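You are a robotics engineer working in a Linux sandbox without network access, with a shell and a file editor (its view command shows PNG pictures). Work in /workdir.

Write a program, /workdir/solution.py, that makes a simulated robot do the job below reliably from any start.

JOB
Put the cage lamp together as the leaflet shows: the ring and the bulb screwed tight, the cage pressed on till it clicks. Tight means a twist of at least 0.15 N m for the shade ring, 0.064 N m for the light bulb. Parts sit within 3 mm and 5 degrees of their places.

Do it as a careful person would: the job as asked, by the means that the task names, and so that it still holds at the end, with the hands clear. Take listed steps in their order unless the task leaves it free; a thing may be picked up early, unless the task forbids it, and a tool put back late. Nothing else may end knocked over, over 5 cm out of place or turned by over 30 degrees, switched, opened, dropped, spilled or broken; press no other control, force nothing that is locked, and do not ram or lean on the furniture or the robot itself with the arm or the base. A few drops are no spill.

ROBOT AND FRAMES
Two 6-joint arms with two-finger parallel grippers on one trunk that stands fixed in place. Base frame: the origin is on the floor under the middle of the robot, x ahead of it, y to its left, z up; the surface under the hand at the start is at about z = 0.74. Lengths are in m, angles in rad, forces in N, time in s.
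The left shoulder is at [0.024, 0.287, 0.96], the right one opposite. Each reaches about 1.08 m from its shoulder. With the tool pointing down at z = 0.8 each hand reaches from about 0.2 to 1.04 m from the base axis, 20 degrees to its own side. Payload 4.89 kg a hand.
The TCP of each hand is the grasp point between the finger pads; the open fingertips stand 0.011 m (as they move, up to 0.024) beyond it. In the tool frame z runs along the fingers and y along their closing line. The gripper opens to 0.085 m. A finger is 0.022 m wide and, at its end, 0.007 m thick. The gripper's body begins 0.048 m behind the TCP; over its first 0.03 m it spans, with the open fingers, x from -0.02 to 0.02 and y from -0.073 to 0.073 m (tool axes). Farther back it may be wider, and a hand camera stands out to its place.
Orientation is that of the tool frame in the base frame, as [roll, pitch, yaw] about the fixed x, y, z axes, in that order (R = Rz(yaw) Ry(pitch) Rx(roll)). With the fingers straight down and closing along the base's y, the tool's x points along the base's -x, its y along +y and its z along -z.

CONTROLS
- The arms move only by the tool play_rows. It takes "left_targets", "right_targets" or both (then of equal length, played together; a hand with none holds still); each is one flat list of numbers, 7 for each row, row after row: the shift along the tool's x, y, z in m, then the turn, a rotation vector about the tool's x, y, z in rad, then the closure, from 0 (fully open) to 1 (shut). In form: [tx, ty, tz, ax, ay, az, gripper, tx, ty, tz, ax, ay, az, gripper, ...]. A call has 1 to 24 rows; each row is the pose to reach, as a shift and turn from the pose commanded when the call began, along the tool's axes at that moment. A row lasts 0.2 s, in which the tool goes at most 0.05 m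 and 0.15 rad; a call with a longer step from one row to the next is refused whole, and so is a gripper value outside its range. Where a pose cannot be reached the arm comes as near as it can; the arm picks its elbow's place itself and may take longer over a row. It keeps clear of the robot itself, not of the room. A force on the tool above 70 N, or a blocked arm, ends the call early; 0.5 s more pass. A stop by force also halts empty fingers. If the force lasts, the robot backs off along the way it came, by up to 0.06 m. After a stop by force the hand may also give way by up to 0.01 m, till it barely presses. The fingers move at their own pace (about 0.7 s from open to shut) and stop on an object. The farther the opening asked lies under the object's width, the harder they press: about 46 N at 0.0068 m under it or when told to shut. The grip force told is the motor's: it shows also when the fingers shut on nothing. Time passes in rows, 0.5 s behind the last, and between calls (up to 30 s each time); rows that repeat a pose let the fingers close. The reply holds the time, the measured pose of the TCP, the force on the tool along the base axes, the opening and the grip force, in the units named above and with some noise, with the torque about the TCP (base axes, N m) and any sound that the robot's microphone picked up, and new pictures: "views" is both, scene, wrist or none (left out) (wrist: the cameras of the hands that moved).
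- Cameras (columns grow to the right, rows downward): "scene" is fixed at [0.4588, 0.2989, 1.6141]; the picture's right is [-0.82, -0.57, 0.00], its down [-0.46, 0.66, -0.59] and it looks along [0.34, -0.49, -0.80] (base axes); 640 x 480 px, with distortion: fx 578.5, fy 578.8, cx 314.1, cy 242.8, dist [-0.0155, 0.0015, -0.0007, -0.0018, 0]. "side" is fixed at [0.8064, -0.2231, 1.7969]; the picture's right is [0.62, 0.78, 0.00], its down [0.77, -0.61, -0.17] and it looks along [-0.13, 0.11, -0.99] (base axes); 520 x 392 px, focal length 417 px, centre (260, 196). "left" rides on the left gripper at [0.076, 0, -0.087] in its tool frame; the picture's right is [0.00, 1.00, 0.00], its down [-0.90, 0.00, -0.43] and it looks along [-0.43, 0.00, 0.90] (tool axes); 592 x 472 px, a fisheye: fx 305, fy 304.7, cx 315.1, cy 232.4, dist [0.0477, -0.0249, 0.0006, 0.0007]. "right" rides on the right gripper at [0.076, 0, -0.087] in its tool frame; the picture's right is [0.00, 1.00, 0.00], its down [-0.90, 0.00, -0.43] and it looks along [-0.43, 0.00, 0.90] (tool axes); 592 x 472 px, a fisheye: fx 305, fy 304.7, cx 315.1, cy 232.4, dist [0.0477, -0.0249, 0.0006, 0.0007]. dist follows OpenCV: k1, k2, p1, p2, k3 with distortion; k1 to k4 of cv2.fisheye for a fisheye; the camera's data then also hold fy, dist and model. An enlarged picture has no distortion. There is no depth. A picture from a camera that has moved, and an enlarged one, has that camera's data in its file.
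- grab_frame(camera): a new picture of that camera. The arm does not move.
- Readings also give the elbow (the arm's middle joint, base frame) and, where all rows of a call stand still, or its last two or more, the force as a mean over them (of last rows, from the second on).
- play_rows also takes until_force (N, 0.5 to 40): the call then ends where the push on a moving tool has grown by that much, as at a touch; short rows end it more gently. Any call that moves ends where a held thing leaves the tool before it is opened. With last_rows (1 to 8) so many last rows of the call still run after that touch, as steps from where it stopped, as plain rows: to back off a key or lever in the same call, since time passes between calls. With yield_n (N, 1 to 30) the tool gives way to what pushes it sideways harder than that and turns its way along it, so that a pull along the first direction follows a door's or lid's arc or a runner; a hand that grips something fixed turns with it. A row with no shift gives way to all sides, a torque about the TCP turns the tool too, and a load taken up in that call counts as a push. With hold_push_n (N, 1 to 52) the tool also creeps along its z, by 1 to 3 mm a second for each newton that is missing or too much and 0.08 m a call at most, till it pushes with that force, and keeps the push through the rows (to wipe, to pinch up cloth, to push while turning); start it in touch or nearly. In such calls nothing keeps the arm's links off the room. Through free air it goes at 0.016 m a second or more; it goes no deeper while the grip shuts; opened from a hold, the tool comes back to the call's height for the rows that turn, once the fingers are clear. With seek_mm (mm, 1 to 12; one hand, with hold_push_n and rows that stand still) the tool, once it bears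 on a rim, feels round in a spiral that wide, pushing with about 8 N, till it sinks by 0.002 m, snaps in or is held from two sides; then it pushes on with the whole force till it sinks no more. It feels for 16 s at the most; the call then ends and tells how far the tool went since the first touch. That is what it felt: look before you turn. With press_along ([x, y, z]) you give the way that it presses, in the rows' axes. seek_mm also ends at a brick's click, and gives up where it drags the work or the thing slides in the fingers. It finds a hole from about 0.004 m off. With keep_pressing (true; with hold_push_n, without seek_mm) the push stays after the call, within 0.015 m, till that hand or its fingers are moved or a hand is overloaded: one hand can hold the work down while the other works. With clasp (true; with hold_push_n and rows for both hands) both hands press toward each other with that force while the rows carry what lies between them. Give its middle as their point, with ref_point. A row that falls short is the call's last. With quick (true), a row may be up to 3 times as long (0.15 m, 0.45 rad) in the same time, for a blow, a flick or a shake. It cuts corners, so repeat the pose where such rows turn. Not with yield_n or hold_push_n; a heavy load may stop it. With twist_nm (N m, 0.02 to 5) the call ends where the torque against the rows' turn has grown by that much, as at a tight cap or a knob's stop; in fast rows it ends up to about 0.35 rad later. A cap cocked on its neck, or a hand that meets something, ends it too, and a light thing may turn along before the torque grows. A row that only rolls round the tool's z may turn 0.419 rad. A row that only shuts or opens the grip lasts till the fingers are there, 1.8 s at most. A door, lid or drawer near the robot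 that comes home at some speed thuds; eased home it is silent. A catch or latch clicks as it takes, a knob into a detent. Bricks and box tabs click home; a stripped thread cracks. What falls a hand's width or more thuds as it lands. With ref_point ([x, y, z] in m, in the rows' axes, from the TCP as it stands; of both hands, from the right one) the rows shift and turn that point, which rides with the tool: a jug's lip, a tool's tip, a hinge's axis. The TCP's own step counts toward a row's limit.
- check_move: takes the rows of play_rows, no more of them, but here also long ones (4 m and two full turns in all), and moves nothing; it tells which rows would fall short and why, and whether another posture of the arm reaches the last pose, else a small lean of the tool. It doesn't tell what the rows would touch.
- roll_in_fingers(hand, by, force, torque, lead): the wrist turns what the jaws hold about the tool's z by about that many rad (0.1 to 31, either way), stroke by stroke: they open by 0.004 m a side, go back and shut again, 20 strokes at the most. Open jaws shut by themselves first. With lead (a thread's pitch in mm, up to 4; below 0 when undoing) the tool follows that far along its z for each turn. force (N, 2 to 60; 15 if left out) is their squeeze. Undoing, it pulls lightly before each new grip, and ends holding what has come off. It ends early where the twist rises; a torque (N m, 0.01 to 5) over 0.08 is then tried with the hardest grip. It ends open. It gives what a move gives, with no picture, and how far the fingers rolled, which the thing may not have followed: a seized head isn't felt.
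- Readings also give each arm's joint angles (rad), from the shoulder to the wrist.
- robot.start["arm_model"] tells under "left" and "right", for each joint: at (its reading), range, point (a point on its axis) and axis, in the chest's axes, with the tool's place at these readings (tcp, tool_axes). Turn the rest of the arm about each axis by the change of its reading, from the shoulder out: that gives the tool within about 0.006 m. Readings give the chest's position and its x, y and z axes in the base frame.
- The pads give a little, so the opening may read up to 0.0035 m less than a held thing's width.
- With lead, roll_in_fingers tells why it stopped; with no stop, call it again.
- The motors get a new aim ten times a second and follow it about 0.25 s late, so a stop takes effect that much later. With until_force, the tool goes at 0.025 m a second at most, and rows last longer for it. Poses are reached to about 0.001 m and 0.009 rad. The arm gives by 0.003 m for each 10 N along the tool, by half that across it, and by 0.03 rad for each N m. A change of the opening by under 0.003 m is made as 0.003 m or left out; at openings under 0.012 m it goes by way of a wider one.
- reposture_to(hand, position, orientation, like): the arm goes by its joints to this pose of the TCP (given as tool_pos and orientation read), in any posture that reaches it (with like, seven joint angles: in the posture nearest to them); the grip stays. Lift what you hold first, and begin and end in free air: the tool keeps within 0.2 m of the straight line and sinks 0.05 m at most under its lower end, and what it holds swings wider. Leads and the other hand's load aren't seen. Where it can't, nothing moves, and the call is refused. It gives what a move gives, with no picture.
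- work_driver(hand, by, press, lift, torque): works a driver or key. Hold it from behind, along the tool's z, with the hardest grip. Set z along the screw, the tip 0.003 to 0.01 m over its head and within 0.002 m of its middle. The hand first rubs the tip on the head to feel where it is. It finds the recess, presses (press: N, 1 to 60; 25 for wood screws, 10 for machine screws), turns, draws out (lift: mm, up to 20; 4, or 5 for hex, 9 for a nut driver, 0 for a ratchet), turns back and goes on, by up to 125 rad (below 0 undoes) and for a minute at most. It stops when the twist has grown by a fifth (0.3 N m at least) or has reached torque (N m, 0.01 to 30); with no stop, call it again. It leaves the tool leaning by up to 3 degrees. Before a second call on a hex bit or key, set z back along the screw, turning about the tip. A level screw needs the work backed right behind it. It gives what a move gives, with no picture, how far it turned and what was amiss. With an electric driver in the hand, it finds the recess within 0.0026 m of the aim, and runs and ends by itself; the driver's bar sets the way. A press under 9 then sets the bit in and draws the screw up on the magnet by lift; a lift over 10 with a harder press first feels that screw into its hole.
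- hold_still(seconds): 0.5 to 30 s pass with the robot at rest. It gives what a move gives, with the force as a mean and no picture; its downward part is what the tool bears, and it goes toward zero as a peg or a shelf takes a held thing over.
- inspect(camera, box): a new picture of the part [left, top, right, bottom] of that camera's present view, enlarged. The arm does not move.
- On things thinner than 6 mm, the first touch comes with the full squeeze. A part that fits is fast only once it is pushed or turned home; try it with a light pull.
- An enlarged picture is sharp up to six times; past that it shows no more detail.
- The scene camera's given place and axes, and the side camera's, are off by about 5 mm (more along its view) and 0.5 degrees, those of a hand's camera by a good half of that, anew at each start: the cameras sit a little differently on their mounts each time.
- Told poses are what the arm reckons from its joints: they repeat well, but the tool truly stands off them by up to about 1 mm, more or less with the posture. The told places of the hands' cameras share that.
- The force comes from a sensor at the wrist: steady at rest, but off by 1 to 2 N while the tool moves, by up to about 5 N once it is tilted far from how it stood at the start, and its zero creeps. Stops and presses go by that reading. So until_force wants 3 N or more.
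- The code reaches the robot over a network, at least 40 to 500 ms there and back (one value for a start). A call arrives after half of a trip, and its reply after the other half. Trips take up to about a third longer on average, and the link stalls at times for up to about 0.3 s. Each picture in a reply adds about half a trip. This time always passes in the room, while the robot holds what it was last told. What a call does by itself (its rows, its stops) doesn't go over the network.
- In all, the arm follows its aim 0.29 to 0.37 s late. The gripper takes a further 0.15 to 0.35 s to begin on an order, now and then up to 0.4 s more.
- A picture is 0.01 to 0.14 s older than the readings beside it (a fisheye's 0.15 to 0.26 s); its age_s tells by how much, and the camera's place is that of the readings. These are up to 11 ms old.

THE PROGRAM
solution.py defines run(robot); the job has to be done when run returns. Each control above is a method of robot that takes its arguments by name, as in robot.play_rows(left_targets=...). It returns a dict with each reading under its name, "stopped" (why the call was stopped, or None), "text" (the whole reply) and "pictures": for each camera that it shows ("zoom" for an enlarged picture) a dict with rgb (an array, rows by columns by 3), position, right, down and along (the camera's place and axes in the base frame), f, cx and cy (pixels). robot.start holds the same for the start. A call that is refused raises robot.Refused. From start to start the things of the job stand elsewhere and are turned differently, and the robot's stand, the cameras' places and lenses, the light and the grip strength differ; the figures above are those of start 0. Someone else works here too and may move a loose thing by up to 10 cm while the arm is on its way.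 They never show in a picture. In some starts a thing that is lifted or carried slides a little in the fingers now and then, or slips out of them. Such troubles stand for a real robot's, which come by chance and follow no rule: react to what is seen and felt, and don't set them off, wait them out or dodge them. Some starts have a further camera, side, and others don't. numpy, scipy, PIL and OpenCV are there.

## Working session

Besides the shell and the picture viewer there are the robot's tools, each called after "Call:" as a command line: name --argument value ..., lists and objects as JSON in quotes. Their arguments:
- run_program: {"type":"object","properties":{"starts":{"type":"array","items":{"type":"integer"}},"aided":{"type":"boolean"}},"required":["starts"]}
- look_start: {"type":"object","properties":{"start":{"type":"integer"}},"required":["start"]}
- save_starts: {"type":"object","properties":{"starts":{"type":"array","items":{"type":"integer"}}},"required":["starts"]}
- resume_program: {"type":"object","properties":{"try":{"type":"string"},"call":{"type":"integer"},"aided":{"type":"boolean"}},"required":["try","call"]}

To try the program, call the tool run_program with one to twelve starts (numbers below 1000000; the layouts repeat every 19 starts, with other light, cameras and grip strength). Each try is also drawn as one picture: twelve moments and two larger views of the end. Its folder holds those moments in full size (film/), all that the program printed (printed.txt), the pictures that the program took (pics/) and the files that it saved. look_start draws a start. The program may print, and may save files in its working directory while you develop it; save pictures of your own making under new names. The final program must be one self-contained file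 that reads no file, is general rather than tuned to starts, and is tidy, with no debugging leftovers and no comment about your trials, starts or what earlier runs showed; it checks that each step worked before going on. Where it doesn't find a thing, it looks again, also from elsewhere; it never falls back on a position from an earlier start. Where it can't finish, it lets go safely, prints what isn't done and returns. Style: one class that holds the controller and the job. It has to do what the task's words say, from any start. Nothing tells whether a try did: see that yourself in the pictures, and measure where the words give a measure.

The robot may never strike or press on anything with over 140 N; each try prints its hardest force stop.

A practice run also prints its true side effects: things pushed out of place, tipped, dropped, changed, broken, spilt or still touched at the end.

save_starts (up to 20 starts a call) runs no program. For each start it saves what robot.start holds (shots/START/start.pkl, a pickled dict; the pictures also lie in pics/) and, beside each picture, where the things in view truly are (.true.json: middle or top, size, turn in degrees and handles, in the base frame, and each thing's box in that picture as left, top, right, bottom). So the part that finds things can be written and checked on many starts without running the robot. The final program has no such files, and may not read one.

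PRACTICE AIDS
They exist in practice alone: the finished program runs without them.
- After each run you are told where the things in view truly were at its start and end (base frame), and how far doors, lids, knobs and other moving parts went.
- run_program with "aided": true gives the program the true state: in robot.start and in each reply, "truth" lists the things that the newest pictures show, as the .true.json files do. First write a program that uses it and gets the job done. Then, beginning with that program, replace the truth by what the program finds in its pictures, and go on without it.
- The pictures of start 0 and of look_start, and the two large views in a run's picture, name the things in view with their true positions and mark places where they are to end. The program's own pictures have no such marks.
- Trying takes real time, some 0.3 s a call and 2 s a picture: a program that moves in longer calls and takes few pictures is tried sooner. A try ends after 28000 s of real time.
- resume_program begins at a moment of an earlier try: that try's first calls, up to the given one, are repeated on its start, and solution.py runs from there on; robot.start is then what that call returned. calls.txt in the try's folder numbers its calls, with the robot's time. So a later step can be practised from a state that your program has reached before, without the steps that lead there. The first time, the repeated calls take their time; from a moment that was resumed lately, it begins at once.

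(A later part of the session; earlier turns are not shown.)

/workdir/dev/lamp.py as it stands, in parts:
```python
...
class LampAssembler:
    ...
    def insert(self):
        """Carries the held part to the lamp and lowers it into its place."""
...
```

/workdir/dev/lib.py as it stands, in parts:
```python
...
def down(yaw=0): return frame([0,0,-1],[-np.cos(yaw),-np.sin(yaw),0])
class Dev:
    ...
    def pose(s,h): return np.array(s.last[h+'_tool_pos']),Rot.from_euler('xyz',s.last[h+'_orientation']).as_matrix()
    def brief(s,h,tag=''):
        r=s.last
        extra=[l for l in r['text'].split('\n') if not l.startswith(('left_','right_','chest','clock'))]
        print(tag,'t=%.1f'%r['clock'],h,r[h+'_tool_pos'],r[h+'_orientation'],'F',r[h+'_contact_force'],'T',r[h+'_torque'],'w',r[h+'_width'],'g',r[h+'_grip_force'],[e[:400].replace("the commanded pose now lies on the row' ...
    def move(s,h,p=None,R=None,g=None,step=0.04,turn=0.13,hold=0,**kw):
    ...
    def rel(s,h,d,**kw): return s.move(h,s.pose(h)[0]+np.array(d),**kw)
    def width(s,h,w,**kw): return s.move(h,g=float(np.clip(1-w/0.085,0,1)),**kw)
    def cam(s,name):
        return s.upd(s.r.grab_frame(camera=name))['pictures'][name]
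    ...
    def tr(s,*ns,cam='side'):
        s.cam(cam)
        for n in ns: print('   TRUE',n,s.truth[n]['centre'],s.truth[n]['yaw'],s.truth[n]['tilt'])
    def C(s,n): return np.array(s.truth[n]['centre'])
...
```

```bash
cd /workdir && cat src/d_find.py src/e_plan.py
```

```text
    # ------------------------------------------------------ finding things

    def in_view(self, picture, points):
        pixels = project(picture, points)
        inside = np.all((pixels > 2) & (pixels < np.array(picture["rgb"].shape[1::-1]) - 3), -1)
        ahead = unit(points - picture["position"]) @ picture["axes"][:, 2] > 0.55
        return inside & ahead & ~self.behind_fingers(picture, points)

    def colours(self, picture):
        """Maps of how well each pixel matches each colour, judged against the colour of the table top."""
        if "colours" not in picture:
            red, green, blue = np.log(picture["rgb"].astype(np.float32) + 6).transpose(2, 0, 1)
            tones = cv2.GaussianBlur(np.dstack([(red + green + blue) / 3, red - blue, green - (red + blue) / 2]), (0, 0), 0.6)
            spots = GRID[28:100:2, ::2].reshape(-1, 3) + UP * self.table
            spots = spots[self.in_view(picture, spots) & (np.abs(spots[:, 1] - picture["position"][1]) < 0.25)]
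            seen = sample(tones, project(picture, spots))
            tones -= np.median(seen[seen[:, 0] > np.median(seen[:, 0])], 0)
            wood = (tones[..., 0] > -0.65) & (np.abs(tones[..., 1] - 0.05) < 0.15) & (np.abs(tones[..., 2]) < 0.018)
            near = cv2.GaussianBlur(np.dstack([tones, np.ones_like(red)]) * wood[..., None], (0, 0), 22)
            light, warm, green = (tones - near[..., :3] / (near[..., 3:] + 0.03)).transpose(2, 0, 1)
            hue = warm + 4 * green
            hollow = cv2.morphologyEx(light, cv2.MORPH_BLACKHAT, np.ones((11, 11), np.uint8))
            picture["colours"] = {
                "white": expit((-hue - 0.11) / 0.025) * expit((light + 0.4) / 0.07),
                "brass": expit((warm - 0.28) / 0.05) * expit((green - 0.055) / 0.015),
                "wood": expit((warm - 0.22) / 0.04) * expit((light + 1.0) / 0.1),
                "green": expit((green - 0.12) / 0.03) * expit((-warm - 0.12) / 0.05),
                "black": expit((-light - 1.05) / 0.1),
                "wire": cv2.dilate(np.clip(hollow / 0.5, 0, 1) * expit((-light - 0.6) / 0.1), np.ones((3, 3), np.uint8)),
                "bare": expit((hue + 0.16) / 0.02) * expit((light + 0.6) / 0.05) * expit((0.25 - warm) / 0.03)
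                * expit((green + 0.024) / 0.003),
            }
        return picture["colours"]

    def share(self, picture, colour, points):
        """The share of points, along their last axis but one, that show a colour."""
        return sample(self.colours(picture)[colour], project(picture, points)).mean(-1)

    def body_marks(self, name):
        """Marks that tell the way a thing points: (colour, points in its own frame, weight)."""
        if name == "cage":
            return [("wire", circle(0.0305, 0.0045, np.arange(24) * np.pi / 12), 0.5), ("wire", self.wires[0], 0.7),
                    ("wire", circle(0.042, np.array([[0.01], [0.04], [0.07]]), [0, np.pi]).reshape(-1, 3), -0.4)]
        if name == "bulb":
            spots, ways = along(PROFILES[name][0][1:], 0.004)
            inside, outside = (spots + gap * ways[:, ::-1] * [1, -1] for gap in (-0.0025, 0.0035))
            inside = circle(inside[:, :1], inside[:, 1:], [0, np.pi]).reshape(-1, 3)
            outside = circle(outside[:, :1], outside[:, 1:], [0, np.pi]).reshape(-1, 3)
            return [("white", inside[inside[:, 2] > 0.027], 1.2), ("white", outside, -1.2),
                    ("bare", inside[inside[:, 2] < 0.022], -0.1)]
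        return []

    def guesses(self, name, picture, rests):
        """Likely poses of a thing in a wide view, each with its worth."""
        key, circles = MARKS[name]
        found = []
        for tilt, height in rests:
            spots = GRID.reshape(-1, 3) + UP * (self.table + height)
            spots = spots[self.in_view(picture, spots)]
            spots = spots[self.leaflet_distance(spots) > 0]
            worth = np.zeros(len(spots))
            for colour, radius, rise, weight in circles:
                worth += weight * self.share(picture, colour, spots[:, None] + circle(radius, rise, np.arange(12) * np.pi / 6))
                spots, worth = spots[worth > 0.15], worth[worth > 0.15]
            rays = unit(spots - picture["position"])
            if name != "cage":
                worth[self.leaflet_distance(spots - rays * height / rays[:, 2:]) < 0] -= 0.5
            sights = spots[:, None] + rays[:, None] * np.arange(-0.1, 0.01, 0.005)[:, None]
            for other in self.things.keys() & {"base", "sleeve"} - {name}:
                if name not in self.on_lamp:
                    worth[self.distance(self.solids[other], self.things[other], sights).min(1) < 0.002] -= 0.5
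            yaws = np.arange(0, 2 * np.pi, 0.07) if tilt else np.zeros(1)
            turns = turn(UP * yaws[:, None]) @ turn([0, tilt, 0]) @ turn(UP * np.pi / 2)
            for k in np.argsort(-worth)[:20]:
                feet = spots[k] - turns[:, :, 2] * key
                total = np.full(len(yaws), worth[k])
                for colour, points, weight in self.body_marks(name):
                    total += weight * self.share(picture, colour, feet[:, None] + points @ turns.transpose(0, 2, 1))
                found.append((float(total.max()), (feet[total.argmax()], turns[total.argmax()])))
        return found

    def recognise(self, name, wide_views, close_views=(), rests=None):
        """The pose of a thing in these pictures, or None."""
        found = [(worth, pose, view) for view in wide_views for worth, pose in self.guesses(name, view, rests or RESTS[name])]
        found = sorted((guess for guess in found if guess[0] > LEAST_WORTH[name]), key=lambda guess: -guess[0])
        if close_views:
            found.insert(min(len(found), 1), (0, self.things[name], None))
        tried, fits = [], []
        for _, pose, view in found:
            same = [p for p in tried if np.linalg.norm(p[0] - pose[0]) < 0.025 and p[1][:, 2] @ pose[1][:, 2] > 0.95]
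            if same or (len(tried) >= 4 and (pose[1][2, 2] < 0.99 or len(tried) > 4)):
                continue
            tried.append(pose)
            tilt = 0.12 if name in ("ring", "bulb", "cage") else 0.02
            for roll in (0, -0.35, 0.35) if name == "cage" else (0,):
                start = (pose[0], pose[1] @ turn(UP * roll))
                fits.append(self.fit(name, start, list(close_views) or [view], 0.004, tilt, self.around(name)))
        pose, score = max(fits, key=lambda fit: fit[1], default=(None, 0.0))
        self.debug = (found[0][0] if found else 0, score, len(tried))
        return pose if score > LEAST_SCORE[name] else None

    def around(self, name):
        """The known things that may hide a thing."""
        others = dict(self.things)
        if self.held:
            others[self.held["name"]] = self.held_pose()
        others.pop(name, None)
        return others

    def leaflet_distance(self, points):
        """How far points lie outside the leaflet, which stands as a tent."""
        if self.leaflet is None:
            return np.ones(points.shape[:-1])
        foot, rotation, half = self.leaflet
        back, side, rise = np.moveaxis((points - foot) @ rotation, -1, 0)
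        beyond = np.stack([0.94 * (np.abs(back - 0.1) - 0.1) + 0.34 * rise, np.abs(side) - half, rise - 0.27])
        return np.linalg.norm(np.maximum(beyond, 0), axis=0) + np.minimum(beyond.max(0), 0)

    def map_table(self, pictures):
        """Finds the bare parts of the table and the leaflet's foot in wide views."""
        spots = GRID + UP * self.table
        nearest = np.argmin([np.linalg.norm(spots - p["position"], axis=2) + ~self.in_view(p, spots) for p in pictures], 0)
        bare, white = (np.choose(nearest, [self.share(p, colour, spots[:, :, None]) * self.in_view(p, spots) for p in pictures]) > 0.5
                       for colour in ("bare", "white"))
        self.bare = cv2.medianBlur(bare.astype(np.uint8), 5) > 0
        paper = cv2.morphologyEx((white & (GRID[..., 0] > 0.9)).astype(np.uint8), cv2.MORPH_CLOSE, np.ones((3, 3), np.uint8))
        _, labels, stats, _ = cv2.connectedComponentsWithStats(paper)
        large = np.isin(labels, 1 + np.flatnonzero(stats[1:, cv2.CC_STAT_AREA] > 200))
        front = spots[large.argmax(0), np.arange(large.shape[1])][large.any(0)]
        if len(front) > 25:
            lines = [(heading(yaw) @ spot, yaw) for yaw in np.arange(-0.5, 0.5, 0.01) for spot in front[::4]]
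            offset, yaw = max(lines, key=lambda line: np.sum(np.abs(front @ heading(line[1]) - line[0]) < GRID_STEP))
            ends = front[np.abs(front @ heading(yaw) - offset) < 2 * GRID_STEP][[0, -1]]
            seen = np.linalg.norm(ends[1] - ends[0]) / 2
            self.leaflet = (ends.mean(0) - 0.004 * heading(yaw), turn(UP * yaw), max(seen, LEAFLET_WIDTH - seen) + 0.004)

    # ------------------------------------------------------------ planning

    def room(self, balls, places, tools, skip=()):
        """With balls carried to each pose: their gap to the nearest thing, and their height over the boards."""
        points = places[..., None, :] + balls[:, :3] @ np.swapaxes(tools, -1, -2)
        gap = self.leaflet_distance(points)
        for name, pose in self.things.items():
            if name not in skip:
                gap = np.minimum(gap, self.distance(self.hulls[name], pose, points))
        return (gap - balls[:, 3]).min(-1), (points[..., 2] - balls[:, 3]).min(-1) - self.table - BOARD

    def reaches(self, hand, place, tool, spare=0.1):
        """Whether the arm reaches a pose with its wrist and forearm clear of everything."""
        joints = self.solve(hand, place, tool, spare)
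        if joints is None:
            return False
        elbow, first, second = self.forward(hand, joints)[3][3:6]
        balls = np.c_[np.vstack([np.linspace(elbow, first, 6), second]), np.full(7, 0.065)]
        return min(self.room(balls, np.zeros(3), np.eye(3))) > 0.01

    def held_pose(self):
        return compose(self.pose(self.hand), self.held["pose"])

    def travel(self, place, tool):
        """Takes the working hand to a pose over whatever stands between, no higher than it has to."""
        hand = self.hand
        start = self.pose(hand)[0]
        balls = hand_balls(self.reading[hand + "_width"])
        if self.held:
            balls = np.vstack([balls, part_balls(self.held["name"], self.held["pose"])])
        tools = self.swing(hand, place, tool)
        line = np.linspace(start, place, len(tools))
        for height in np.arange(line[:, 2].min(), 1.15, 0.01):
            line[:, 2] = np.maximum(np.linspace(max(start[2], height), max(place[2], height), len(tools)), height)
            if np.min(self.room(balls, line, tools)) > 0.012:
                break
        for at, to in ((line[0], None), (line[-1], tool), (place, tool)):
            if to is tool or at[2] > start[2] + 0.002:
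                if np.linalg.norm(at - self.pose(hand)[0]) > 0.002 or to is tool and not np.allclose(self.pose(hand)[1], tool, atol=0.01):
                    self.move(hand, at, to)
        at, now = self.pose(hand)
        if np.linalg.norm(at - place) > 0.005 or not np.allclose(now, tool, atol=0.05):
            raise RuntimeError(f"the {hand} hand didn't get where it was sent")

    def grips(self, name, pose):
        """All grips on a part that keep clear of other things, the best first."""
        found = []
        for (radius, height), width, leans, backs, extra in GRIPS[name]:
            rolls = np.arange(0, 2 * np.pi - 0.01, np.pi / 3 if name == "cage" else np.pi / 18) + np.pi / 2
            roll, lean, side, back = (v.ravel() for v in np.meshgrid(rolls, leans, (-1, 1), backs))
            z = -circle(np.sin(lean), np.cos(lean), roll)
            y = circle(side, 0.0, roll + np.pi / 2)
            tools = pose[1] @ np.stack([np.cross(y, z), y, z], -1)
            places = pose[0] + (circle(radius, height, roll + np.pi / 2) - back[:, None] * z) @ pose[1].T
            tilt = np.arccos(np.clip(-tools[:, 2, 2], -1, 1))
            cost = extra + 30 * back + tilt ** 2 + np.where(lean < MOST_LEAN, lean ** 2, 3 + tilt ** 2)
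            places, tools, cost, lean = (v[tilt < 0.95] for v in (places, tools, cost, lean))
            over = self.room(hand_balls(width), places, tools, self.things)[1]
            for slack in (0.018, 0.009):
                balls = hand_balls(width + slack)
                gap = np.min([self.room(balls, places - way * tools[:, :, 2], tools, [name])[0]
                              for way in (0, 0.02, STAND_OFF)], 0)
                low = np.minimum(over, self.room(balls, places, tools, self.things)[1])
                total = cost + 0.4 * (slack < 0.01) + 80 * np.maximum(0.008 - gap, 0)
                found += [dict(cost=total[k], place=places[k], tool=tools[k], width=width, opening=width + slack,
                               direct=lean[k] < MOST_LEAN) for k in np.flatnonzero((gap > 0.002) & (low > 0.002))]
        return sorted(found, key=lambda grip: grip["cost"])

    def choose_grip(self, name, pose):
        """The best grip that a hand reaches and, unless it is only for turning the part round, can put on the lamp."""
        hands = sorted(HANDS, key=lambda hand: np.linalg.norm(pose[0] - self.shoulder(hand)))
        grips = self.grips(name, pose)
        for hand in hands:
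            for grip in grips:
                place, tool = grip["place"], grip["tool"]
                if self.reaches(hand, place, tool) and self.solve(hand, place - STAND_OFF * tool[:, 2], tool, 0.05) is not None \
                        and self.solve(hand, place + 0.04 * UP, tool, 0.05) is not None:
                    if name != "base" and grip["direct"]:
                        if self.turn_on_lamp(hand, name, compose(inverse((place, tool)), pose), grip["width"]) is None:
                            continue
                    return dict(grip, hand=hand)
        return None

    def turn_on_lamp(self, hand, name, held, width):
        """How to turn a held part about the upright so that the hand can put it on the lamp; None if no way does."""
        foot = self.things["base"][0]
        turns = turn(UP * np.arange(0, 2 * np.pi, np.pi / 12)[:, None])
        tools = turns @ held[1].T
        places = foot + UP * LOOSE[name] - tools @ held[0]
        balls = hand_balls(width + 0.014)
        gap = np.min([self.room(balls, places - way * tools[:, :, 2], tools, self.on_lamp)[0] for way in (0, 0.05)], 0)
        gap = np.minimum(gap, self.room(balls, places, tools)[0] + 0.01)
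        out = self.outward(hand, foot)
        now = self.pose(hand)[1]
        cost = (places - 0.24 * tools[:, :, 2] - foot) @ out * 8 + 40 * np.maximum(0.02 - gap, 0) - 0.1 * (tools * now).sum((1, 2))
        for k in np.argsort(cost):
            top = places[k] + UP * (HOVER[name][0] - LOOSE[name] + 0.015)
            if gap[k] > 0.005 and self.reaches(hand, places[k], tools[k], 0.25) and self.reaches(hand, top, tools[k], 0.15):
                return turns[k]
        return None

    def clear_table(self):
        """For each cell of the grid, how far the table is bare round it, with the base's own place counted as bare."""
        bare = self.bare | (np.linalg.norm(GRID - self.first_place * [1, 1, 0], axis=2) < 0.078)
        return cv2.distanceTransform(bare.astype(np.uint8), cv2.DIST_L2, 5) * GRID_STEP

    def work_place(self):
        """The nearest place for the base where it stands flat, both arms reach it and the parts leave room."""
        spots = GRID + UP * self.table
        cost = np.linalg.norm(spots - self.things["base"][0], axis=2) + 200 * np.maximum(0.074 - self.clear_table(), 0)
        cost += 50 * np.maximum(0.72 - spots[..., 0], 0) + 20 * np.maximum(0.16 - self.leaflet_distance(spots), 0)
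        for hand in HANDS:
            cost += 10 * np.maximum(np.linalg.norm((spots - self.shoulder(hand))[..., :2], axis=2) - 0.82, 0)
        for name in self.things.keys() - self.on_lamp.keys():
            gap = self.distance(self.hulls[name], self.things[name], spots + 0.03 * UP)
            cost += 4 * np.maximum((0.1 if name in ("sleeve", "shade") else 0.16) - gap, 0)
        return spots.reshape(-1, 3)[cost.argmin()]

    def resting_pose(self):
        """A pose on the table for the held part, from which it can be taken again for the lamp."""
        hand, name = self.hand, self.held["name"]
        foot, rotation = self.held_pose()
        lying = rotation[2, 2] < 0.8 or name == "bulb"
        spots = GRID[::5, ::5].reshape(-1, 3) + UP * self.table
        cost = np.linalg.norm(spots - foot, axis=1) + 2 * np.maximum(0.06 - self.clear_table()[::5, ::5].ravel(), 0)
        cost += 3 * np.maximum(np.linalg.norm((spots - self.shoulder(hand))[:, :2], axis=1) - 0.78, 0)
        cost += 3 * np.maximum(np.abs(spots[:, 1]) - 0.38, 0) + 10 * np.maximum(0.72 - spots[:, 0], 0)
        gap = self.room(np.array([[0, 0, 0.03, 0.0]]), spots, np.eye(3))[0]
        cost += 3 * np.maximum(0.1 - gap, 0)
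        for k in np.argsort(cost)[:40]:
            for yaw in (2.2, -2.2, 2.6, -2.6, 1.7, -1.7) if lying else (0,):
                way = turn(UP * yaw) @ self.outward(hand, spots[k])
                axis = way * np.sin(LYING[name]) + UP * np.cos(LYING[name]) if lying else UP
                level = turn_between(unit(rotation[:, 2] * [1, 1, 0]), way) @ rotation if lying else rotation
                pose = (spots[k] - axis * MIDDLE[name], turn_between(level[:, 2], axis) @ level)
                pose = (pose[0] + UP * (self.table + BOARD - part_balls(name, pose)[:, 2].min()), pose[1])
                place, tool = compose(pose, inverse(self.held["pose"]))
                balls = np.vstack([hand_balls(self.held["width"] + 0.014), part_balls(name, self.held["pose"])])
                if self.room(balls, place, tool)[0] > 0.012 and self.reaches(hand, place, tool) \
                        and self.reaches(hand, place - STAND_OFF * tool[:, 2], tool):
                    grip = self.choose_grip(name, pose)
                    if grip and grip["direct"]:
                        return pose
        raise RuntimeError(f"there is no room to put the {name} down")
```

```bash
cd /workdir && cat src/f_look.py src/g_job.py; cat solution.py; cat dev/tracer.py
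```

```text
    # ------------------------------------------------------------- looking

    def use(self, hand):
        """Makes a hand the working one, once the other is out of the way."""
        if self.hand not in (hand, None):
            self.park()
        self.hand = hand

    def park(self):
        self.travel(np.array([0.56, self.shoulder(self.hand)[1], 1.02]), pointing_down())

    def look_at(self, middle, yaw, distance=0.24):
        """Brings the working hand's camera over a point, leaning the tool as far as reach and room demand."""
        out = self.outward(self.hand, middle)
        for lean in np.arange(0, 0.9, 0.1):
            tool = turn(np.cross(out, UP) * lean) @ axes(-UP, -turn(UP * yaw) @ out)
            place = middle - tool @ (CAMERA_PLACE + distance * unit([-0.25, 0, 1]))
            if self.room(hand_balls(FULL_OPENING), place, tool)[0] > 0.02 and self.reaches(self.hand, place, tool, 0.15):
                return self.travel(place, tool)
        raise RuntimeError("a thing lies out of reach")

    def note(self, pictures, names):
        """Brings the places of loose things up to date from wide views."""
        for name in names:
            pose = self.recognise(name, pictures)
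            if pose is not None:
                self.things[name] = pose
        if "bulb" in names and "bulb" in self.things and self.things["bulb"][1][2, 2] > 0.9:
            self.things["holder"] = (self.things["bulb"][0], np.eye(3))

    def loose(self):
        return [name for name in PROFILES if name not in self.on_lamp and not (self.held and name == self.held["name"])]

    def survey(self):
        """Looks over the table until the lamp and all loose parts are found."""
        wanted = {"base", *self.loose()} - {"holder"}
        for name in self.loose():
            self.things.pop(name, None)
        found_lamp = False
        for x, y, z, lean, yaw in SURVEY_VIEWS:
            pictures = []
            for hand, side in zip(HANDS, (1, -1)):
                self.hand = hand
                self.set_opening(hand, FULL_OPENING)
                self.travel(np.array([x, side * y, z]), turn([0, -lean, 0]) @ pointing_down(-side * yaw))
                pictures.append(self.wide_view(hand))
                if y < 0.25:
                    self.park()
            if self.bare is None:
                self.map_table(pictures)
            found_lamp = found_lamp or self.find_lamp(pictures)
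            self.note(pictures, [name for name in self.loose() if name not in self.things])
            if found_lamp and wanted <= self.things.keys():
                break
        for self.hand in HANDS:
            self.park()
        self.hand = None
        if not found_lamp:
            raise RuntimeError("the base isn't in sight")

    def set_lamp(self, foot):
        self.things.update({name: (foot + UP * height, np.eye(3)) for name, height in self.on_lamp.items()})

    def find_lamp(self, pictures):
        """Finds the lamp, as far as it is built, in wide views."""
        name = "shade" if "shade" in self.on_lamp else "base"
        known, self.things = self.things, {other: pose for other, pose in self.things.items() if other not in self.on_lamp}
        pose = self.recognise(name, pictures, rests=[(0, SEAT[name] + MARKS[name][0])])
        self.things = known
        if pose is not None:
            self.set_lamp(np.r_[pose[0][:2], self.table])
        return pose is not None

    def view_of(self, name, pose):
        middle, radius = VIEW[name]
        return self.close_view(self.hand, pose[0] + pose[1][:, 2] * middle, radius)

    def locate(self, name):
        """Finds a loose thing exactly, from close by."""
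        if name not in self.things:
            raise RuntimeError(f"the {name} isn't in sight")
        key = self.things[name][0] + self.things[name][1][:, 2] * VIEW[name][0]
        self.use(min(HANDS, key=lambda hand: np.linalg.norm(key - self.shoulder(hand))))
        self.set_opening(self.hand, FULL_OPENING)
        wide, close = [], []
        for yaw in (-0.8, 0.8) if name in LYING else (0,):
            self.look_at(key, yaw)
            wide.append(self.wide_view(self.hand))
            close.append(self.view_of(name, self.things[name]))
        pose = self.recognise(name, wide, close)
        if pose is None or np.linalg.norm(pose[0] + pose[1][:, 2] * VIEW[name][0] - key) > 0.03:
            raise RuntimeError(f"the {name} is no longer where it was")
        self.things[name] = pose
        return pose

    def refit(self, name, pose, shift, tilt):
        """Fits a thing anew in a close view from where the hand is."""
        pose, score = self.fit(name, pose, [self.view_of(name, pose)], shift, tilt, self.around(name))
        if score < LEAST_SCORE[name]:
            raise RuntimeError(f"the {name} is no longer where it was")
        return pose

    def sight_lamp(self):
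        """Finds the lamp's axis exactly, by the socket or, once that is covered, by the ring."""
        name = "ring" if "bulb" in self.on_lamp else "base"
        pose = self.things[name]
        picture = self.close_view(self.hand, self.things["base"][0] + UP * 0.075, 0.04)
        for _ in range(2):
            pose, score = self.fit(name, pose, [picture], [0.003, 0.003, 0.001], 0.002, self.around(name))
            self.set_lamp(pose[0] - UP * self.on_lamp[name])
        if score < LEAST_SCORE[name]:
            raise RuntimeError("the lamp is no longer where it was")
        return self.things["base"][0]

    def sight_held(self):
        """Finds how the held part sits in the fingers."""
        pose = self.refit(self.held["name"], self.held_pose(), 0.003, 0.06)
        self.held["pose"] = compose(inverse(self.pose(self.hand)), pose)

    def calibrate_camera(self, hand):
        """Looks at the socket from all round to learn how a hand's camera sits."""
        self.use(hand)
        self.set_opening(hand, FULL_OPENING)
        top = self.things["base"][0] + UP * SOCKET_TOP
        out = self.outward(hand, top)
        pictures = []
        for yaw, height, lean, way in CALIBRATION_VIEWS:
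            tool = turn(np.cross(turn(UP * way) @ out, UP) * lean) @ axes(-UP, -turn(UP * yaw) @ out)
            self.travel(top - height * tool[:, 2], tool)
            pictures.append(self.close_view(hand, top, 0.035))
        mount, base, miss = self.calibrate(hand, pictures, self.things["base"])
        if miss > 0.001:
            raise RuntimeError(f"the {hand} camera's views of the socket don't agree")
        self.mount[hand], self.table = mount, base[0][2]
        self.set_lamp(base[0])

    # ------------------------------------------------------------ handling

    def take_hold(self, name, place, tool, width):
        """Goes in on a part from the stand-off, shuts the fingers and checks what they hold."""
        hand = self.hand
        self.move(hand, place - np.dot(place - self.pose(hand)[0], tool[:, 2]) * tool[:, 2], tool)
        if self.move(hand, place, tool, step=0.005, until_force=6)["stopped"]:
            raise RuntimeError(f"the fingers met something on their way to the {name}")
        self.move(hand, place, tool)
        self.set_opening(hand, 0.0)
        self.move(hand, settle=2)
        found = self.reading[hand + "_width"]
        if not width - (0.009 if name == "cage" else 0.003) < found < width + 0.003:
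            raise RuntimeError(f"the fingers didn't find the {name}")
        return found

    def let_go(self):
        """Opens the fingers a little and draws the hand back along its axis."""
        hand, self.held = self.hand, None
        self.set_opening(hand, min(self.reading[hand + "_width"] + 0.014, FULL_OPENING))
        self.shift(hand, -STAND_OFF * self.pose(hand)[1][:, 2], step=0.02)

    def pick(self, name):
        """Picks a loose thing up. Returns whether the grip is fit for putting it on the lamp."""
        pose = self.locate(name)
        grip = self.choose_grip(name, pose)
        if grip is None:
            raise RuntimeError(f"no grip reaches the {name}")
        self.use(grip["hand"])
        self.set_opening(self.hand, grip["opening"])
        self.travel(grip["place"] - STAND_OFF * grip["tool"][:, 2], grip["tool"])
        seen = self.refit(name, pose, 0.002, 0.02)
        if np.linalg.norm(seen[0] - pose[0]) > 0.008:
            raise RuntimeError(f"the {name} has moved")
        place = compose(seen, compose(inverse(pose), (grip["place"], grip["tool"])))[0]
        width = self.take_hold(name, place, grip["tool"], grip["width"])
        self.held = dict(name=name, width=width, pose=compose(inverse(self.pose(self.hand)), seen))
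        del self.things[name]
        self.shift(self.hand, UP * (0.01 if name == "base" else 0.03), step=0.01)
        self.sight_held()
        return grip["direct"]

    def put_down(self, pose):
        """Sets the held thing on the table by touch."""
        name = self.held["name"]
        place, tool = compose(pose, inverse(self.held["pose"]))
        if name == "base":
            self.move(self.hand, place + UP * 0.01, tool, step=0.015)
        else:
            self.travel(place + UP * 0.02, tool)
        if not self.move(self.hand, place - UP * 0.012, tool, step=0.002, until_force=4)["stopped"]:
            raise RuntimeError(f"the {name} found no support")
        self.things[name] = self.held_pose()
        self.let_go()

    def line_up(self, height, rotation):
        """Brings the held part over the lamp's axis, upright and at this height."""
        for _ in range(4):
            self.sight_held()
            pose = (self.sight_lamp() + UP * height, rotation)
            foot, now = self.held_pose()
            place, tool = compose((pose[0], turn_between(now[:, 2], UP) @ now), inverse(self.held["pose"]))
            self.move(self.hand, place, tool, step=0.01)
            if np.linalg.norm((foot - pose[0])[:2]) < 0.001 and angle_between(now[:, 2], UP) < 0.025:
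                break

    def insert(self):
        """Carries the held part to the lamp and lowers it into its place."""
        hand, name = self.hand, self.held["name"]
        rotation = self.turn_on_lamp(hand, name, self.held["pose"], self.held["width"])
        if rotation is None:
            raise RuntimeError(f"the {name} can't be put on in this grip")
        self.travel(*compose((self.things["base"][0] + UP * HOVER[name][0], rotation), inverse(self.held["pose"])))
        for height in HOVER[name][:-1]:
            self.line_up(height, rotation)
        for _ in range(3):
            above = self.held_pose()[0][2] - self.things["base"][0][2]
            if self.shift(hand, UP * (HOVER[name][-1] - above), step=0.005, until_force=6)["stopped"]:
                break
            self.line_up(HOVER[name][-1], rotation)
            self.shift(hand, UP * (ENTRY[name] + 0.005 - HOVER[name][-1]), step=0.01)
            self.shift(hand, UP * (LOOSE[name] - 0.006 - ENTRY[name] - 0.005), step=0.002, until_force=5)
            above = self.held_pose()[0][2] - self.things["base"][0][2]
            if above < LOOSE[name] + 0.004:
                self.on_lamp[name] = above
                self.set_lamp(self.things["base"][0])
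                return self.let_go()
        raise RuntimeError(f"the {name} doesn't go onto the lamp")

    # ------------------------------------------------------------- the job

    def place_base(self):
        """Stands the base where both hands can work on it."""
        foot = self.locate("base")[0]
        spot = self.work_place()
        if np.linalg.norm((spot - foot)[:2]) > 0.015:
            self.pick("base")
            now = self.held_pose()[1]
            self.put_down((spot, turn_between(now[:, 2], UP) @ now))
            self.set_lamp(np.r_[self.things["base"][0][:2], self.table])

    def put_on(self, name):
        if not self.pick(name):
            self.put_down(self.resting_pose())
            if not self.pick(name):
                raise RuntimeError(f"the {name} still lies the wrong way round")
        self.insert()

    def over_lamp(self, name, height, opening):
        """Brings the hand upright over a part on the lamp, and finds the lamp and that part."""
        hand = self.hand
        foot = self.things["base"][0]
        self.set_opening(hand, opening)
        self.travel(foot + UP * (self.on_lamp[name] + height + 0.05), axes(-UP, -self.outward(hand, foot)))
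        foot = self.sight_lamp()
        pose = self.refit(name, self.things[name], [0.001, 0.001, 0.003], 0.03)
        return foot, pose

    def twist(self):
        return self.reading[self.hand + "_torque"][2]

    def screw(self, name):
        """Screws a part down, stroke by stroke, until it is tight."""
        self.use(self.hand or "right")
        hand = self.hand
        (_, height), width = GRIPS[name][0][:2]
        height += 0.002
        foot, pose = self.over_lamp(name, height, width + 0.014)
        above = pose[0][2] - foot[2]
        for _ in range(9):
            self.roll(hand, -2.8 - self.joints(hand)[6], 0.4)
            place, tool = foot + UP * (above + height), axes(-UP, self.pose(hand)[1][:, 0])
            self.move(hand, np.r_[place[:2], self.pose(hand)[0][2]], tool)
            zero = self.twist()
            self.take_hold(name, place, tool, width)
            self.move(hand, settle=4, hold_push_n=8)
            start = self.pose(hand)[0][2]
            tight = False
            while not tight and self.joints(hand)[6] < 2.5:
                if self.roll(hand, 2.6 - self.joints(hand)[6], 0.1, hold_push_n=8, twist_nm=0.06)["stopped"]:
                    for _ in range(12):
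                        self.roll(hand, 0.03, 0.03, hold_push_n=12)
                        tight = self.twist() - zero > TWIST[name]
                        if tight or self.joints(hand)[6] > 2.95:
                            break
            above += self.pose(hand)[0][2] - start
            self.on_lamp[name] = above
            self.set_lamp(foot)
            if tight:
                self.let_go()
                return
            self.set_opening(hand, width + 0.012)
        raise RuntimeError(f"the {name} doesn't come tight")
import sys
sys.path.insert(0,'/workdir/dev')
from tracer import *
def run(robot):
    d=T(robot)
    d.survey(); d.first_place=d.things['base'][0]
    d.place_base()
    d.calibrate_camera('right'); d.calibrate_camera('left')
    for n in('sleeve','shade','ring','bulb','cage'):
        d.put_on(n)
        if n in TWIST: d.screw(n)
    d.log(d.on_lamp)
import time,pickle,functools
from lamp import *
np.set_printoptions(precision=4,suppress=True,linewidth=200)
TN={'base':('lamp base',0.041),'sleeve':('brass sleeve',0.015),'shade':('enamel shade',0.018),'ring':('shade ring',0.009),'bulb':('light bulb',0.04),'cage':('wire cage',0.0545)}
class T(LampAssembler):
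    truth={}; depth=0; last_score=0; fits=[]
    def log(s,*a): print('%6.1f'%s.reading['clock'],' '*s.depth,*a,flush=True)
    def call(s,c,**a):
        r=super().call(c,**a)
        for t in r.get('truth') or []: s.truth[t['name']]=t
        extra=[l for l in r['text'].split('\n') if not l.startswith(('left_','right_','chest','clock','truth','picture')) and 'joints allow' not in l and l.strip()]
        h=s.hand or 'left'
        if (r.get('stopped') or any('sound' in e for e in extra)) and h+'_tool_pos' in r: s.log('  stop:',[e[:110] for e in extra],r[h+'_tool_pos'],r[h+'_contact_force'],r[h+'_torque'][2])
        return r
    def dump(s,tag,x):
        def strip(o):
            if isinstance(o,dict): return {k:strip(v) for k,v in o.items() if k not in('smooth','colours')}
            if isinstance(o,(list,tuple)): return type(o)(strip(v) for v in o)
            return o
        pickle.dump((strip(x),{k:v for k,v in s.__dict__.items() if k in('things','on_lamp','hand','held','table','leaflet','bare','mount','closure','first_place')},{k:v for k,v in s.reading.items() if k!='pictures'},dict(s.truth)),open('%04d_%s.pkl'%(s.reading['clock'],tag),'wb'))
    def twist(s):
        t=super().twist(); s.log(' twist',t,'j7 %.2f'%s.joints(s.hand)[6],'z',s.pose(s.hand)[0][2],s.reading[s.hand+'_contact_force']); return t
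    def err(s,name,pose):
        if name not in TN or TN[name][0] not in s.truth: return ''
        t=s.truth[TN[name][0]]; return 'err %s tilt %.1f/%d'%(np.round(1000*(pose[0]+pose[1][:,2]*TN[name][1]-t['centre']),1),np.degrees(angle_between(pose[1][:,2],UP)),t['tilt'])
    def fit(s,name,pose,pictures,shift,tilt,others=None):
        r=super().fit(name,pose,pictures,shift,tilt,others); s.last_score=r[1]; s.last_pics=pictures; return r
    def refit(s,name,pose,*a):
        try: r=super().refit(name,pose,*a)
        except RuntimeError: s.log(' refit',name,'FAILED %.2f'%s.last_score); s.dump('refit_fail',(name,pose,a,s.last_pics)); raise
        s.log(' refit',name,'%.2f'%s.last_score,'d',np.round(1000*(r[0]-pose[0]),1),'%.1f'%np.degrees(angle_between(r[1][:,2],pose[1][:,2])),s.err(name,r)); return r
    def sight_lamp(s):
        b=s.things['base'][0]
        try: return super().sight_lamp()
        finally: s.log(' lamp %.2f'%s.last_score,'d',np.round(1000*(s.things['base'][0]-b),1),s.err('base',s.things['base']))
    def recognise(s,name,*a,**k):
        r=super().recognise(name,*a,**k)
        if r is None and name!='holder' or (name in('bulb','cage') and len(a)>1): s.dump('rec_'+name+('_fail' if r is None else ''),(name,a,k))
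        s.log(' recognise',name,'%.2f/%.2f/%d'%s.debug,None if r is None else (np.round(r[0],3),s.err(name,r))); return r
    def choose_grip(s,name,pose):
        t=time.time(); g=super().choose_grip(name,pose)
        s.log(' grip',name,g and (g['hand'],'cost %.2f'%g['cost'],'direct',bool(g['direct']),'w',g['width'],round(g['opening'],3),'z',np.round(g['tool'][:,2],2),'x',np.round(g['tool'][:,0],2),'lean %.2f'%angle_between(-g['tool'][:,2],pose[1][:,2])),'%.1fs'%(time.time()-t)); return g
    def take_hold(s,*a):
        try: return super().take_hold(*a)
        finally: s.log(' hold',s.reading[s.hand+'_width'],s.reading[s.hand+'_contact_force'])
    def calibrate(s,*a):
        r=super().calibrate(*a); s.log(' calib',r[0],r[1][0],r[2]); return r
def wrap(n):
    def f(s,*a,**k):
        s.log(n,*[x for x in a if isinstance(x,str)]); s.depth+=1
        try: return getattr(LampAssembler,n)(s,*a,**k)
        except Exception as e: s.log('!!',n,e); raise
        finally: s.depth-=1
    setattr(T,n,f)
for n in 'survey place_base calibrate_camera put_on pick put_down insert screw press_cage recover'.split():
    if hasattr(LampAssembler,n): wrap(n)
```

```bash
cd /workdir && cat dev/lib.py; ls runs | tail -20; tail -15 runs/014_start2/calls.txt; tail -8 runs/014_start0/calls.txt; tail -30 runs/014_start2/printed.txt; cat last.sh; ls runs/014_start2
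```

```text
import numpy as np, cv2
from scipy.spatial.transform import Rotation as Rot
np.set_printoptions(precision=4,suppress=True,linewidth=200)
def unit(v): v=np.asarray(v,float); return v/np.linalg.norm(v)
def rv(v): return Rot.from_rotvec(v).as_matrix()
def frame(z,xhint):
    z=unit(z); x=unit(np.asarray(xhint,float)-z*np.dot(xhint,z)); return np.column_stack([x,np.cross(z,x),z])
def down(yaw=0): return frame([0,0,-1],[-np.cos(yaw),-np.sin(yaw),0])
class Dev:
    def __init__(s,robot):
        s.r=robot; s.last=robot.start if 'left_tool_pos' in robot.start else robot.hold_still(seconds=0.5); s.grip={'left':0.,'right':0.}
        for h in s.grip:
            if s.last[h+'_grip_force']>5: s.grip[h]=1.
            else: s.grip[h]=float(np.clip(1-s.last[h+'_width']/0.085,0,1))
        s.truth={}
        s.upd(robot.start)
    def upd(s,r):
        if 'left_tool_pos' in r: s.last=r
        for t in r.get('truth',[]) or []: s.truth[t['name']]=t
        return r
    def pose(s,h): return np.array(s.last[h+'_tool_pos']),Rot.from_euler('xyz',s.last[h+'_orientation']).as_matrix()
    def brief(s,h,tag=''):
        r=s.last
        extra=[l for l in r['text'].split('\n') if not l.startswith(('left_','right_','chest','clock'))]
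        print(tag,'t=%.1f'%r['clock'],h,r[h+'_tool_pos'],r[h+'_orientation'],'F',r[h+'_contact_force'],'T',r[h+'_torque'],'w',r[h+'_width'],'g',r[h+'_grip_force'],[e[:400].replace("the commanded pose now lies on the row's line, as far along as the tool got",'') for e in extra if not e.startswith('truth') and 'joints allow' not in e])
    def move(s,h,p=None,R=None,g=None,step=0.04,turn=0.13,hold=0,**kw):
        p0,R0=s.pose(h)
        p=p0 if p is None else np.asarray(p,float); R=R0 if R is None else R
        if g is not None: s.grip[h]=g
        w=Rot.from_matrix(R0.T@R).as_rotvec()
        n=max(1,int(np.ceil(max(np.linalg.norm(p-p0)/step,np.linalg.norm(w)/turn))))
        P=[(p0+(p-p0)*k/n,R0@rv(w*k/n)) for k in range(1,n+1)]+[(p,R)]*hold
        while P:
            ch,P=P[:24],P[24:]
            rows=[]
            for q,Q in ch: rows+=list(R0.T@(q-p0))+list(Rot.from_matrix(R0.T@Q).as_rotvec())+[s.grip[h]]
            r=s.upd(s.r.play_rows(**{h+'_targets':[float(x) for x in rows]},**kw))
            p0,R0=ch[-1]
            if r['stopped']: break
        return r
    def rel(s,h,d,**kw): return s.move(h,s.pose(h)[0]+np.array(d),**kw)
    def width(s,h,w,**kw): return s.move(h,g=float(np.clip(1-w/0.085,0,1)),**kw)
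    def cam(s,name):
        return s.upd(s.r.grab_frame(camera=name))['pictures'][name]
    def zoom(s,name,pic,P,rad):
        c=project(pic,np.array(P)[None])[0]; d=np.linalg.norm(np.array(P)-pic['position']); k=pic['f']*rad/d
        H,W=pic['rgb'].shape[:2]
        b=[max(0,c[0]-k*W/H),max(0,c[1]-k),min(W,c[0]+k*W/H),min(H,c[1]+k)]
        return s.upd(s.r.inspect(camera=name,box=[int(round(x)) for x in b]))['pictures']['zoom']
    def tr(s,*ns,cam='side'):
        s.cam(cam)
        for n in ns: print('   TRUE',n,s.truth[n]['centre'],s.truth[n]['yaw'],s.truth[n]['tilt'])
    def C(s,n): return np.array(s.truth[n]['centre'])
def project(pic,P):
    A=np.array([pic['right'],pic['down'],pic['along']])
    q=(P-pic['position'])@A.T
    x,y=q[...,0]/q[...,2],q[...,1]/q[...,2]
    m=pic.get('model')
    if m=='fisheye':
        r=np.hypot(q[...,0],q[...,1])+1e-12; t=np.arctan2(r,q[...,2]); k=pic['dist']
        td=t*(1+k[0]*t**2+k[1]*t**4+k[2]*t**6+k[3]*t**8); x,y=q[...,0]/r*td,q[...,1]/r*td
    elif m=='radial':
        k1,k2,p1,p2,k3=pic['dist']; r2=x*x+y*y; f=1+k1*r2+k2*r2**2+k3*r2**3
        x,y=x*f+2*p1*x*y+p2*(r2+2*x*x),y*f+p1*(r2+2*y*y)+2*p2*x*y
    return np.stack([pic['f']*x+pic['cx'],pic.get('fy',pic['f'])*y+pic['cy']],-1)
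011_start2
011_start3
011_start4
011_start5
011_start6
011_start7
011_start8
011_start9
012_start29
012_start30
012_start31
012_start32
012_start33
012_start34
012_start35
012_start36
012_start37
013_start2
014_start0
014_start2
300 701.9 s inspect
301 705.1 s play_rows
302 710.0 s play_rows
303 711.7 s play_rows
304 712.1 s inspect
305 713.0 s inspect
306 715.0 s play_rows
307 719.2 s play_rows
308 719.6 s inspect
309 720.4 s inspect
310 722.5 s play_rows
311 724.2 s play_rows
312 727.6 s play_rows
313 729.4 s play_rows
314 731.7 s play_rows
315 605.9 s play_rows
316 606.0 s inspect
317 606.3 s inspect
318 607.8 s play_rows
319 609.1 s play_rows
320 612.2 s play_rows
321 613.6 s play_rows
322 615.7 s play_rows
 502.5     refit bulb 0.53 d [ 0.4  0.4 -0.1] 0.6 err [ 0.7  0.5 -0.9] tilt 0.4/1
 502.5     lamp 0.72 d [-0.3  0.   0.1] err [ 0.4 -0.5 -0.7] tilt 0.0/0
 511.4      stop: ['stopped in row 14 (right hand): the force on the tool changed by as much as was asked; the commanded pose now '] [0.7263, 0.0502, 0.8768] [1.1, -0.5, 1.7] 0.1
 515.5  screw bulb
 519.2    lamp 0.68 d [-0.  -0.3 -0. ] err [ 0.4 -0.8 -0.8] tilt 0.0/0
 519.2    refit bulb 0.83 d [-0.1 -0.1  1. ] 0.0 err [ 0.2 -0.8 -0.2] tilt 0.0/0
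 525.3    twist 0.0 j7 -2.80 z 0.9168 [-0.6, -0.8, -0.3]
 536.5    hold 0.0452 [-0.9, 2.6, -0.2]
 563.7    twist 0.0 j7 -2.80 z 0.8606 [-0.3, 0.0, -0.4]
 573.0    hold 0.0461 [-1.4, 2.4, 1.2]
 599.8    twist -0.02 j7 -2.80 z 0.8583 [-0.2, -0.3, -0.4]
 609.1    hold 0.0455 [-0.7, -0.3, -1.1]
 635.0    twist -0.01 j7 -2.80 z 0.8541 [-0.6, -0.2, -0.3]
 644.2    hold 0.0447 [0.1, -0.4, -0.8]
 656.9     stop: ['stopped in row 7 (right hand): the torque grew by the amount asked; the commanded pose is now the measured one'] [0.7319, 0.0525, 0.8571] [-0.3, -0.3, -0.2] -0.12
 658.6    twist 0.08 j7 -0.30 z 0.857 [-3.0, -2.6, 14.2]
 660.3    twist 0.1 j7 -0.27 z 0.857 [-2.6, -2.0, 11.0]
 664.9  put_on cage
 664.9   pick cage
 676.3     recognise cage 2.12/0.56/4 (array([ 0.971, -0.277,  0.771]), 'err [ 0.1  0.5 -0.8] tilt 83.5/84')
 676.3     grip cage ('right', 'cost 1.06', 'direct', True, 'w', 0.0638, 0.082, 'z', array([ 0.22, -0.61, -0.76]), 'x', array([ 0.25, -0.72,  0.65]), 'lean 0.75') 0.0s
 685.7     refit cage 0.58 d [ 0.1 -0.5 -0.4] 0.1 err [ 0.2  0.  -1. ] tilt 83.4/84
 699.2     hold 0.0647 [-0.4, -0.8, -0.1]
 701.5     refit cage 0.64 d [ 1.9  0.3 -0. ] 0.5 err [ 0.1 -0.2 -1.7] tilt 83.7/84
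 701.5   insert
 711.7     refit cage 0.62 d [-0.6 -0.6 -0.1] 0.2 err [ 0.7  0.2 -1.3] tilt 0.4/0
 711.7     lamp 0.71 d [ 0.8 -0.2  0.1] err [ 0.2  0.1 -0.7] tilt 0.0/0
 719.2     refit cage 0.64 d [0.1 0.1 0.1] 0.1 err [ 1.2 -0.3 -1. ] tilt 0.2/0
 719.2     lamp 0.63 d [-0.  -0.3 -0.5] err [ 0.2 -0.2 -1.1] tilt 0.0/0
 731.7  {'base': 0.0, 'sleeve': np.float64(0.022978874466299537), 'shade': np.float64(0.052697063056180604), 'ring': np.float64(0.057446867738718765), 'bulb': np.float64(0.05873597257023255), 'cage': np.float64(0.06188203997774011)}
#!/bin/bash
P=$(ls -d runs/* | tail -1); echo $P; sed 's/\["[a-z]* joints allow[^"]*"/[/; s/the commanded pose now lies on the row.s line, as far along as the tool got//g' $P/printed.txt | cut -c1-${1:-330}
0462_rec_bulb.pkl
0676_rec_cage.pkl
calls.txt
film
film.png
pics
printed.txt
solution.py
```

```bash
cd /workdir && cat > solution.py <<'EOF'
import sys
sys.path.insert(0,'/workdir/dev')
from lib import *
def run(robot):
    d=Dev(robot); h='right'
    d.tr('wire cage','lamp base','shade ring','enamel shade','light bulb')
    print([k for k in d.last.keys()])
    c=d.C('wire cage'); b=d.C('lamp base')
    p,R=d.pose(h)
    d.move(h,[p[0],p[1],1.0],hold=1)
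    d.move(h,[c[0],c[1],1.0],down(0.4),hold=2)
    d.width(h,0.0); 
    d.move(h,[c[0],c[1],0.95],hold=2)
    d.cam('right')
    d.move(h,[c[0],c[1],0.91],step=0.002,until_force=3); d.brief(h,'touch')
    for f in (5,10,15,20,25,30,35,40,45,50):
        d.move(h,hold=6,hold_push_n=f); d.brief(h,'push %d'%f)
    d.tr('wire cage')
    d.rel(h,[0,0,0.04],hold=2)
    d.tr('wire cage','lamp base','shade ring','enamel shade','light bulb')
    d.cam('right')
    print(d.last['text'])
EOF
```

```text
(no output)
```

Call:
resume_program --try "014_start2" --call 314 --aided true

```text
start 2: the program ran to its end; ended at 774 s after 21 calls; force stops 0; side effects: none; picture: runs/015_start2/film.png
truly, at the start (base frame, m): lamp base middle [0.841, 0.118, 0.781], turned 7.0 degrees; brass sleeve middle [0.735, 0.3, 0.761], turned -90.0 degrees; enamel shade middle [0.905, 0.333, 0.764], turned 61.0 degrees; shade ring middle [0.724, -0.215, 0.755], turned -18.0 degrees; light bulb middle [0.711, -0.356, 0.76], turned -177.0 degrees; wire cage middle [0.953, -0.226, 0.778], turned -161.0 degrees; bulb board middle [0.82, -0.221, 0.752], turned -76.0 degrees; shade board middle [0.825, 0.3, 0.743], turned -90.0 degrees
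truly, at the end (base frame, m): lamp base middle [0.732, 0.052, 0.781], turned 8.0 degrees; brass sleeve middle [0.731, 0.052, 0.779], turned -90.0 degrees; enamel shade middle [0.733, 0.053, 0.812], turned -46.0 degrees; shade ring middle [0.732, 0.052, 0.806], turned -27.0 degrees; light bulb middle [0.732, 0.052, 0.838], turned -95.0 degrees; wire cage middle [0.732, 0.052, 0.852], turned 133.0 degrees; shade board middle [0.825, 0.3, 0.743], turned -90.0 degrees; bulb board middle [0.82, -0.221, 0.752], turned -76.0 degrees; lamp leaflet middle [1.134, 0.035, 0.873], turned -92.0 degrees
ht hand): the force on the tool changed by as much as was asked; ']
push 5 t=747.6 right [0.7311, 0.0528, 0.9313] [3.142, 0.004, -2.743] F [-1.1, -0.7, 4.0] T [0.05, -0.11, 0.01] w 0.0 g 39.3 []
push 10 t=750.1 right [0.7313, 0.053, 0.9312] [3.141, 0.005, -2.744] F [-1.9, -1.1, 10.9] T [0.0, -0.08, 0.0] w 0.0 g 38.8 []
push 15 t=752.6 right [0.731, 0.053, 0.9311] [3.141, 0.007, -2.744] F [-1.1, -1.2, 14.5] T [0.02, -0.01, 0.01] w 0.0 g 38.9 []
push 20 t=755.1 right [0.7309, 0.0526, 0.93] [3.141, 0.005, -2.744] F [-4.3, -2.7, 21.2] T [-0.04, 0.05, -0.01] w 0.0 g 39.2 ['heard: snap']
push 25 t=757.7 right [0.731, 0.0527, 0.93] [-3.142, 0.007, -2.744] F [-4.7, -3.2, 24.6] T [-0.02, 0.09, 0.0] w 0.0 g 39.1 []
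push 30 t=760.2 right [0.731, 0.0527, 0.9299] [-3.142, 0.008, -2.744] F [-5.5, -4.0, 29.7] T [0.01, 0.11, -0.01] w 0.0 g 39.3 []
push 35 t=762.7 right [0.731, 0.0528, 0.9299] [-3.142, 0.01, -2.744] F [-6.4, -4.2, 35.2] T [-0.04, 0.13, 0.0] w 0.0 g 38.8 []
push 40 t=765.2 right [0.731, 0.0527, 0.9299] [-3.141, 0.014, -2.743] F [-4.4, -3.1, 38.7] T [-0.03, 0.06, -0.01] w 0.0 g 39.4 []
push 45 t=767.7 right [0.731, 0.0528, 0.9299] [-3.141, 0.016, -2.743] F [-5.2, -3.9, 45.7] T [-0.02, 0.11, -0.01] w 0.0 g 38.8 []
push 50 t=770.2 right [0.7311, 0.0528, 0.9299] [-3.141, 0.018, -2.744] F [-5.4, -4.1, 48.9] T [-0.07, 0.17, -0.01] w 0.0 g 39.0 []
   TRUE wire cage [0.732, 0.052, 0.852] 133.0 0
   TRUE wire cage [0.732, 0.052, 0.852] 133.0 0
   TRUE lamp base [0.732, 0.052, 0.781] 8.0 0
   TRUE shade ring [0.732, 0.052, 0.806] -27.0 0
   TRUE enamel shade [0.733, 0.053, 0.812] -46.0 0
   TRUE light bulb [0.732, 0.052, 0.838] -95.0 0
clock: 772.7
left_tool_pos: [0.5597, 0.42, 1.0203]
left_orientation: [3.136, 0.002, 3.14]
left_contact_force: [0.0, 0.5, 0.1]
left_mean force: [0.33, 0.42, -0.21]
left_torque: [-0.08, 0.0, 0.0]
left_width: 0.0159
left_grip_force: 0.2
left_joint angles: [-0.269, 0.021, 0.0, 1.868, 1.892, 1.574, -0.271]
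left_elbow: [0.071, 0.416, 1.3849]
right_tool_pos: [0.7313, 0.0532, 0.9413]
right_orientation: [3.141, 0.002, -2.743]
right_contact_force: [-0.9, -0.5, -0.6]
right_mean force: [-0.82, -0.49, -0.45]
right_torque: [0.09, -0.14, -0.02]
right_width: 0.0
right_grip_force: 39.4
right_joint angles: [0.45, 0.859, 0.0, 0.852, 1.714, 1.571, 0.051]
right_elbow: [0.3469, -0.2739, 1.238]
right joints allow a turn about the tool's z of: [2.967, -2.967]
chest position: [-0.0, -0.0, 0.9599]
chest axes: [[1.0, 0.0, 0.0], [0.0, 1.0, 0.0], [0.0, 0.0, 1.0]]
```

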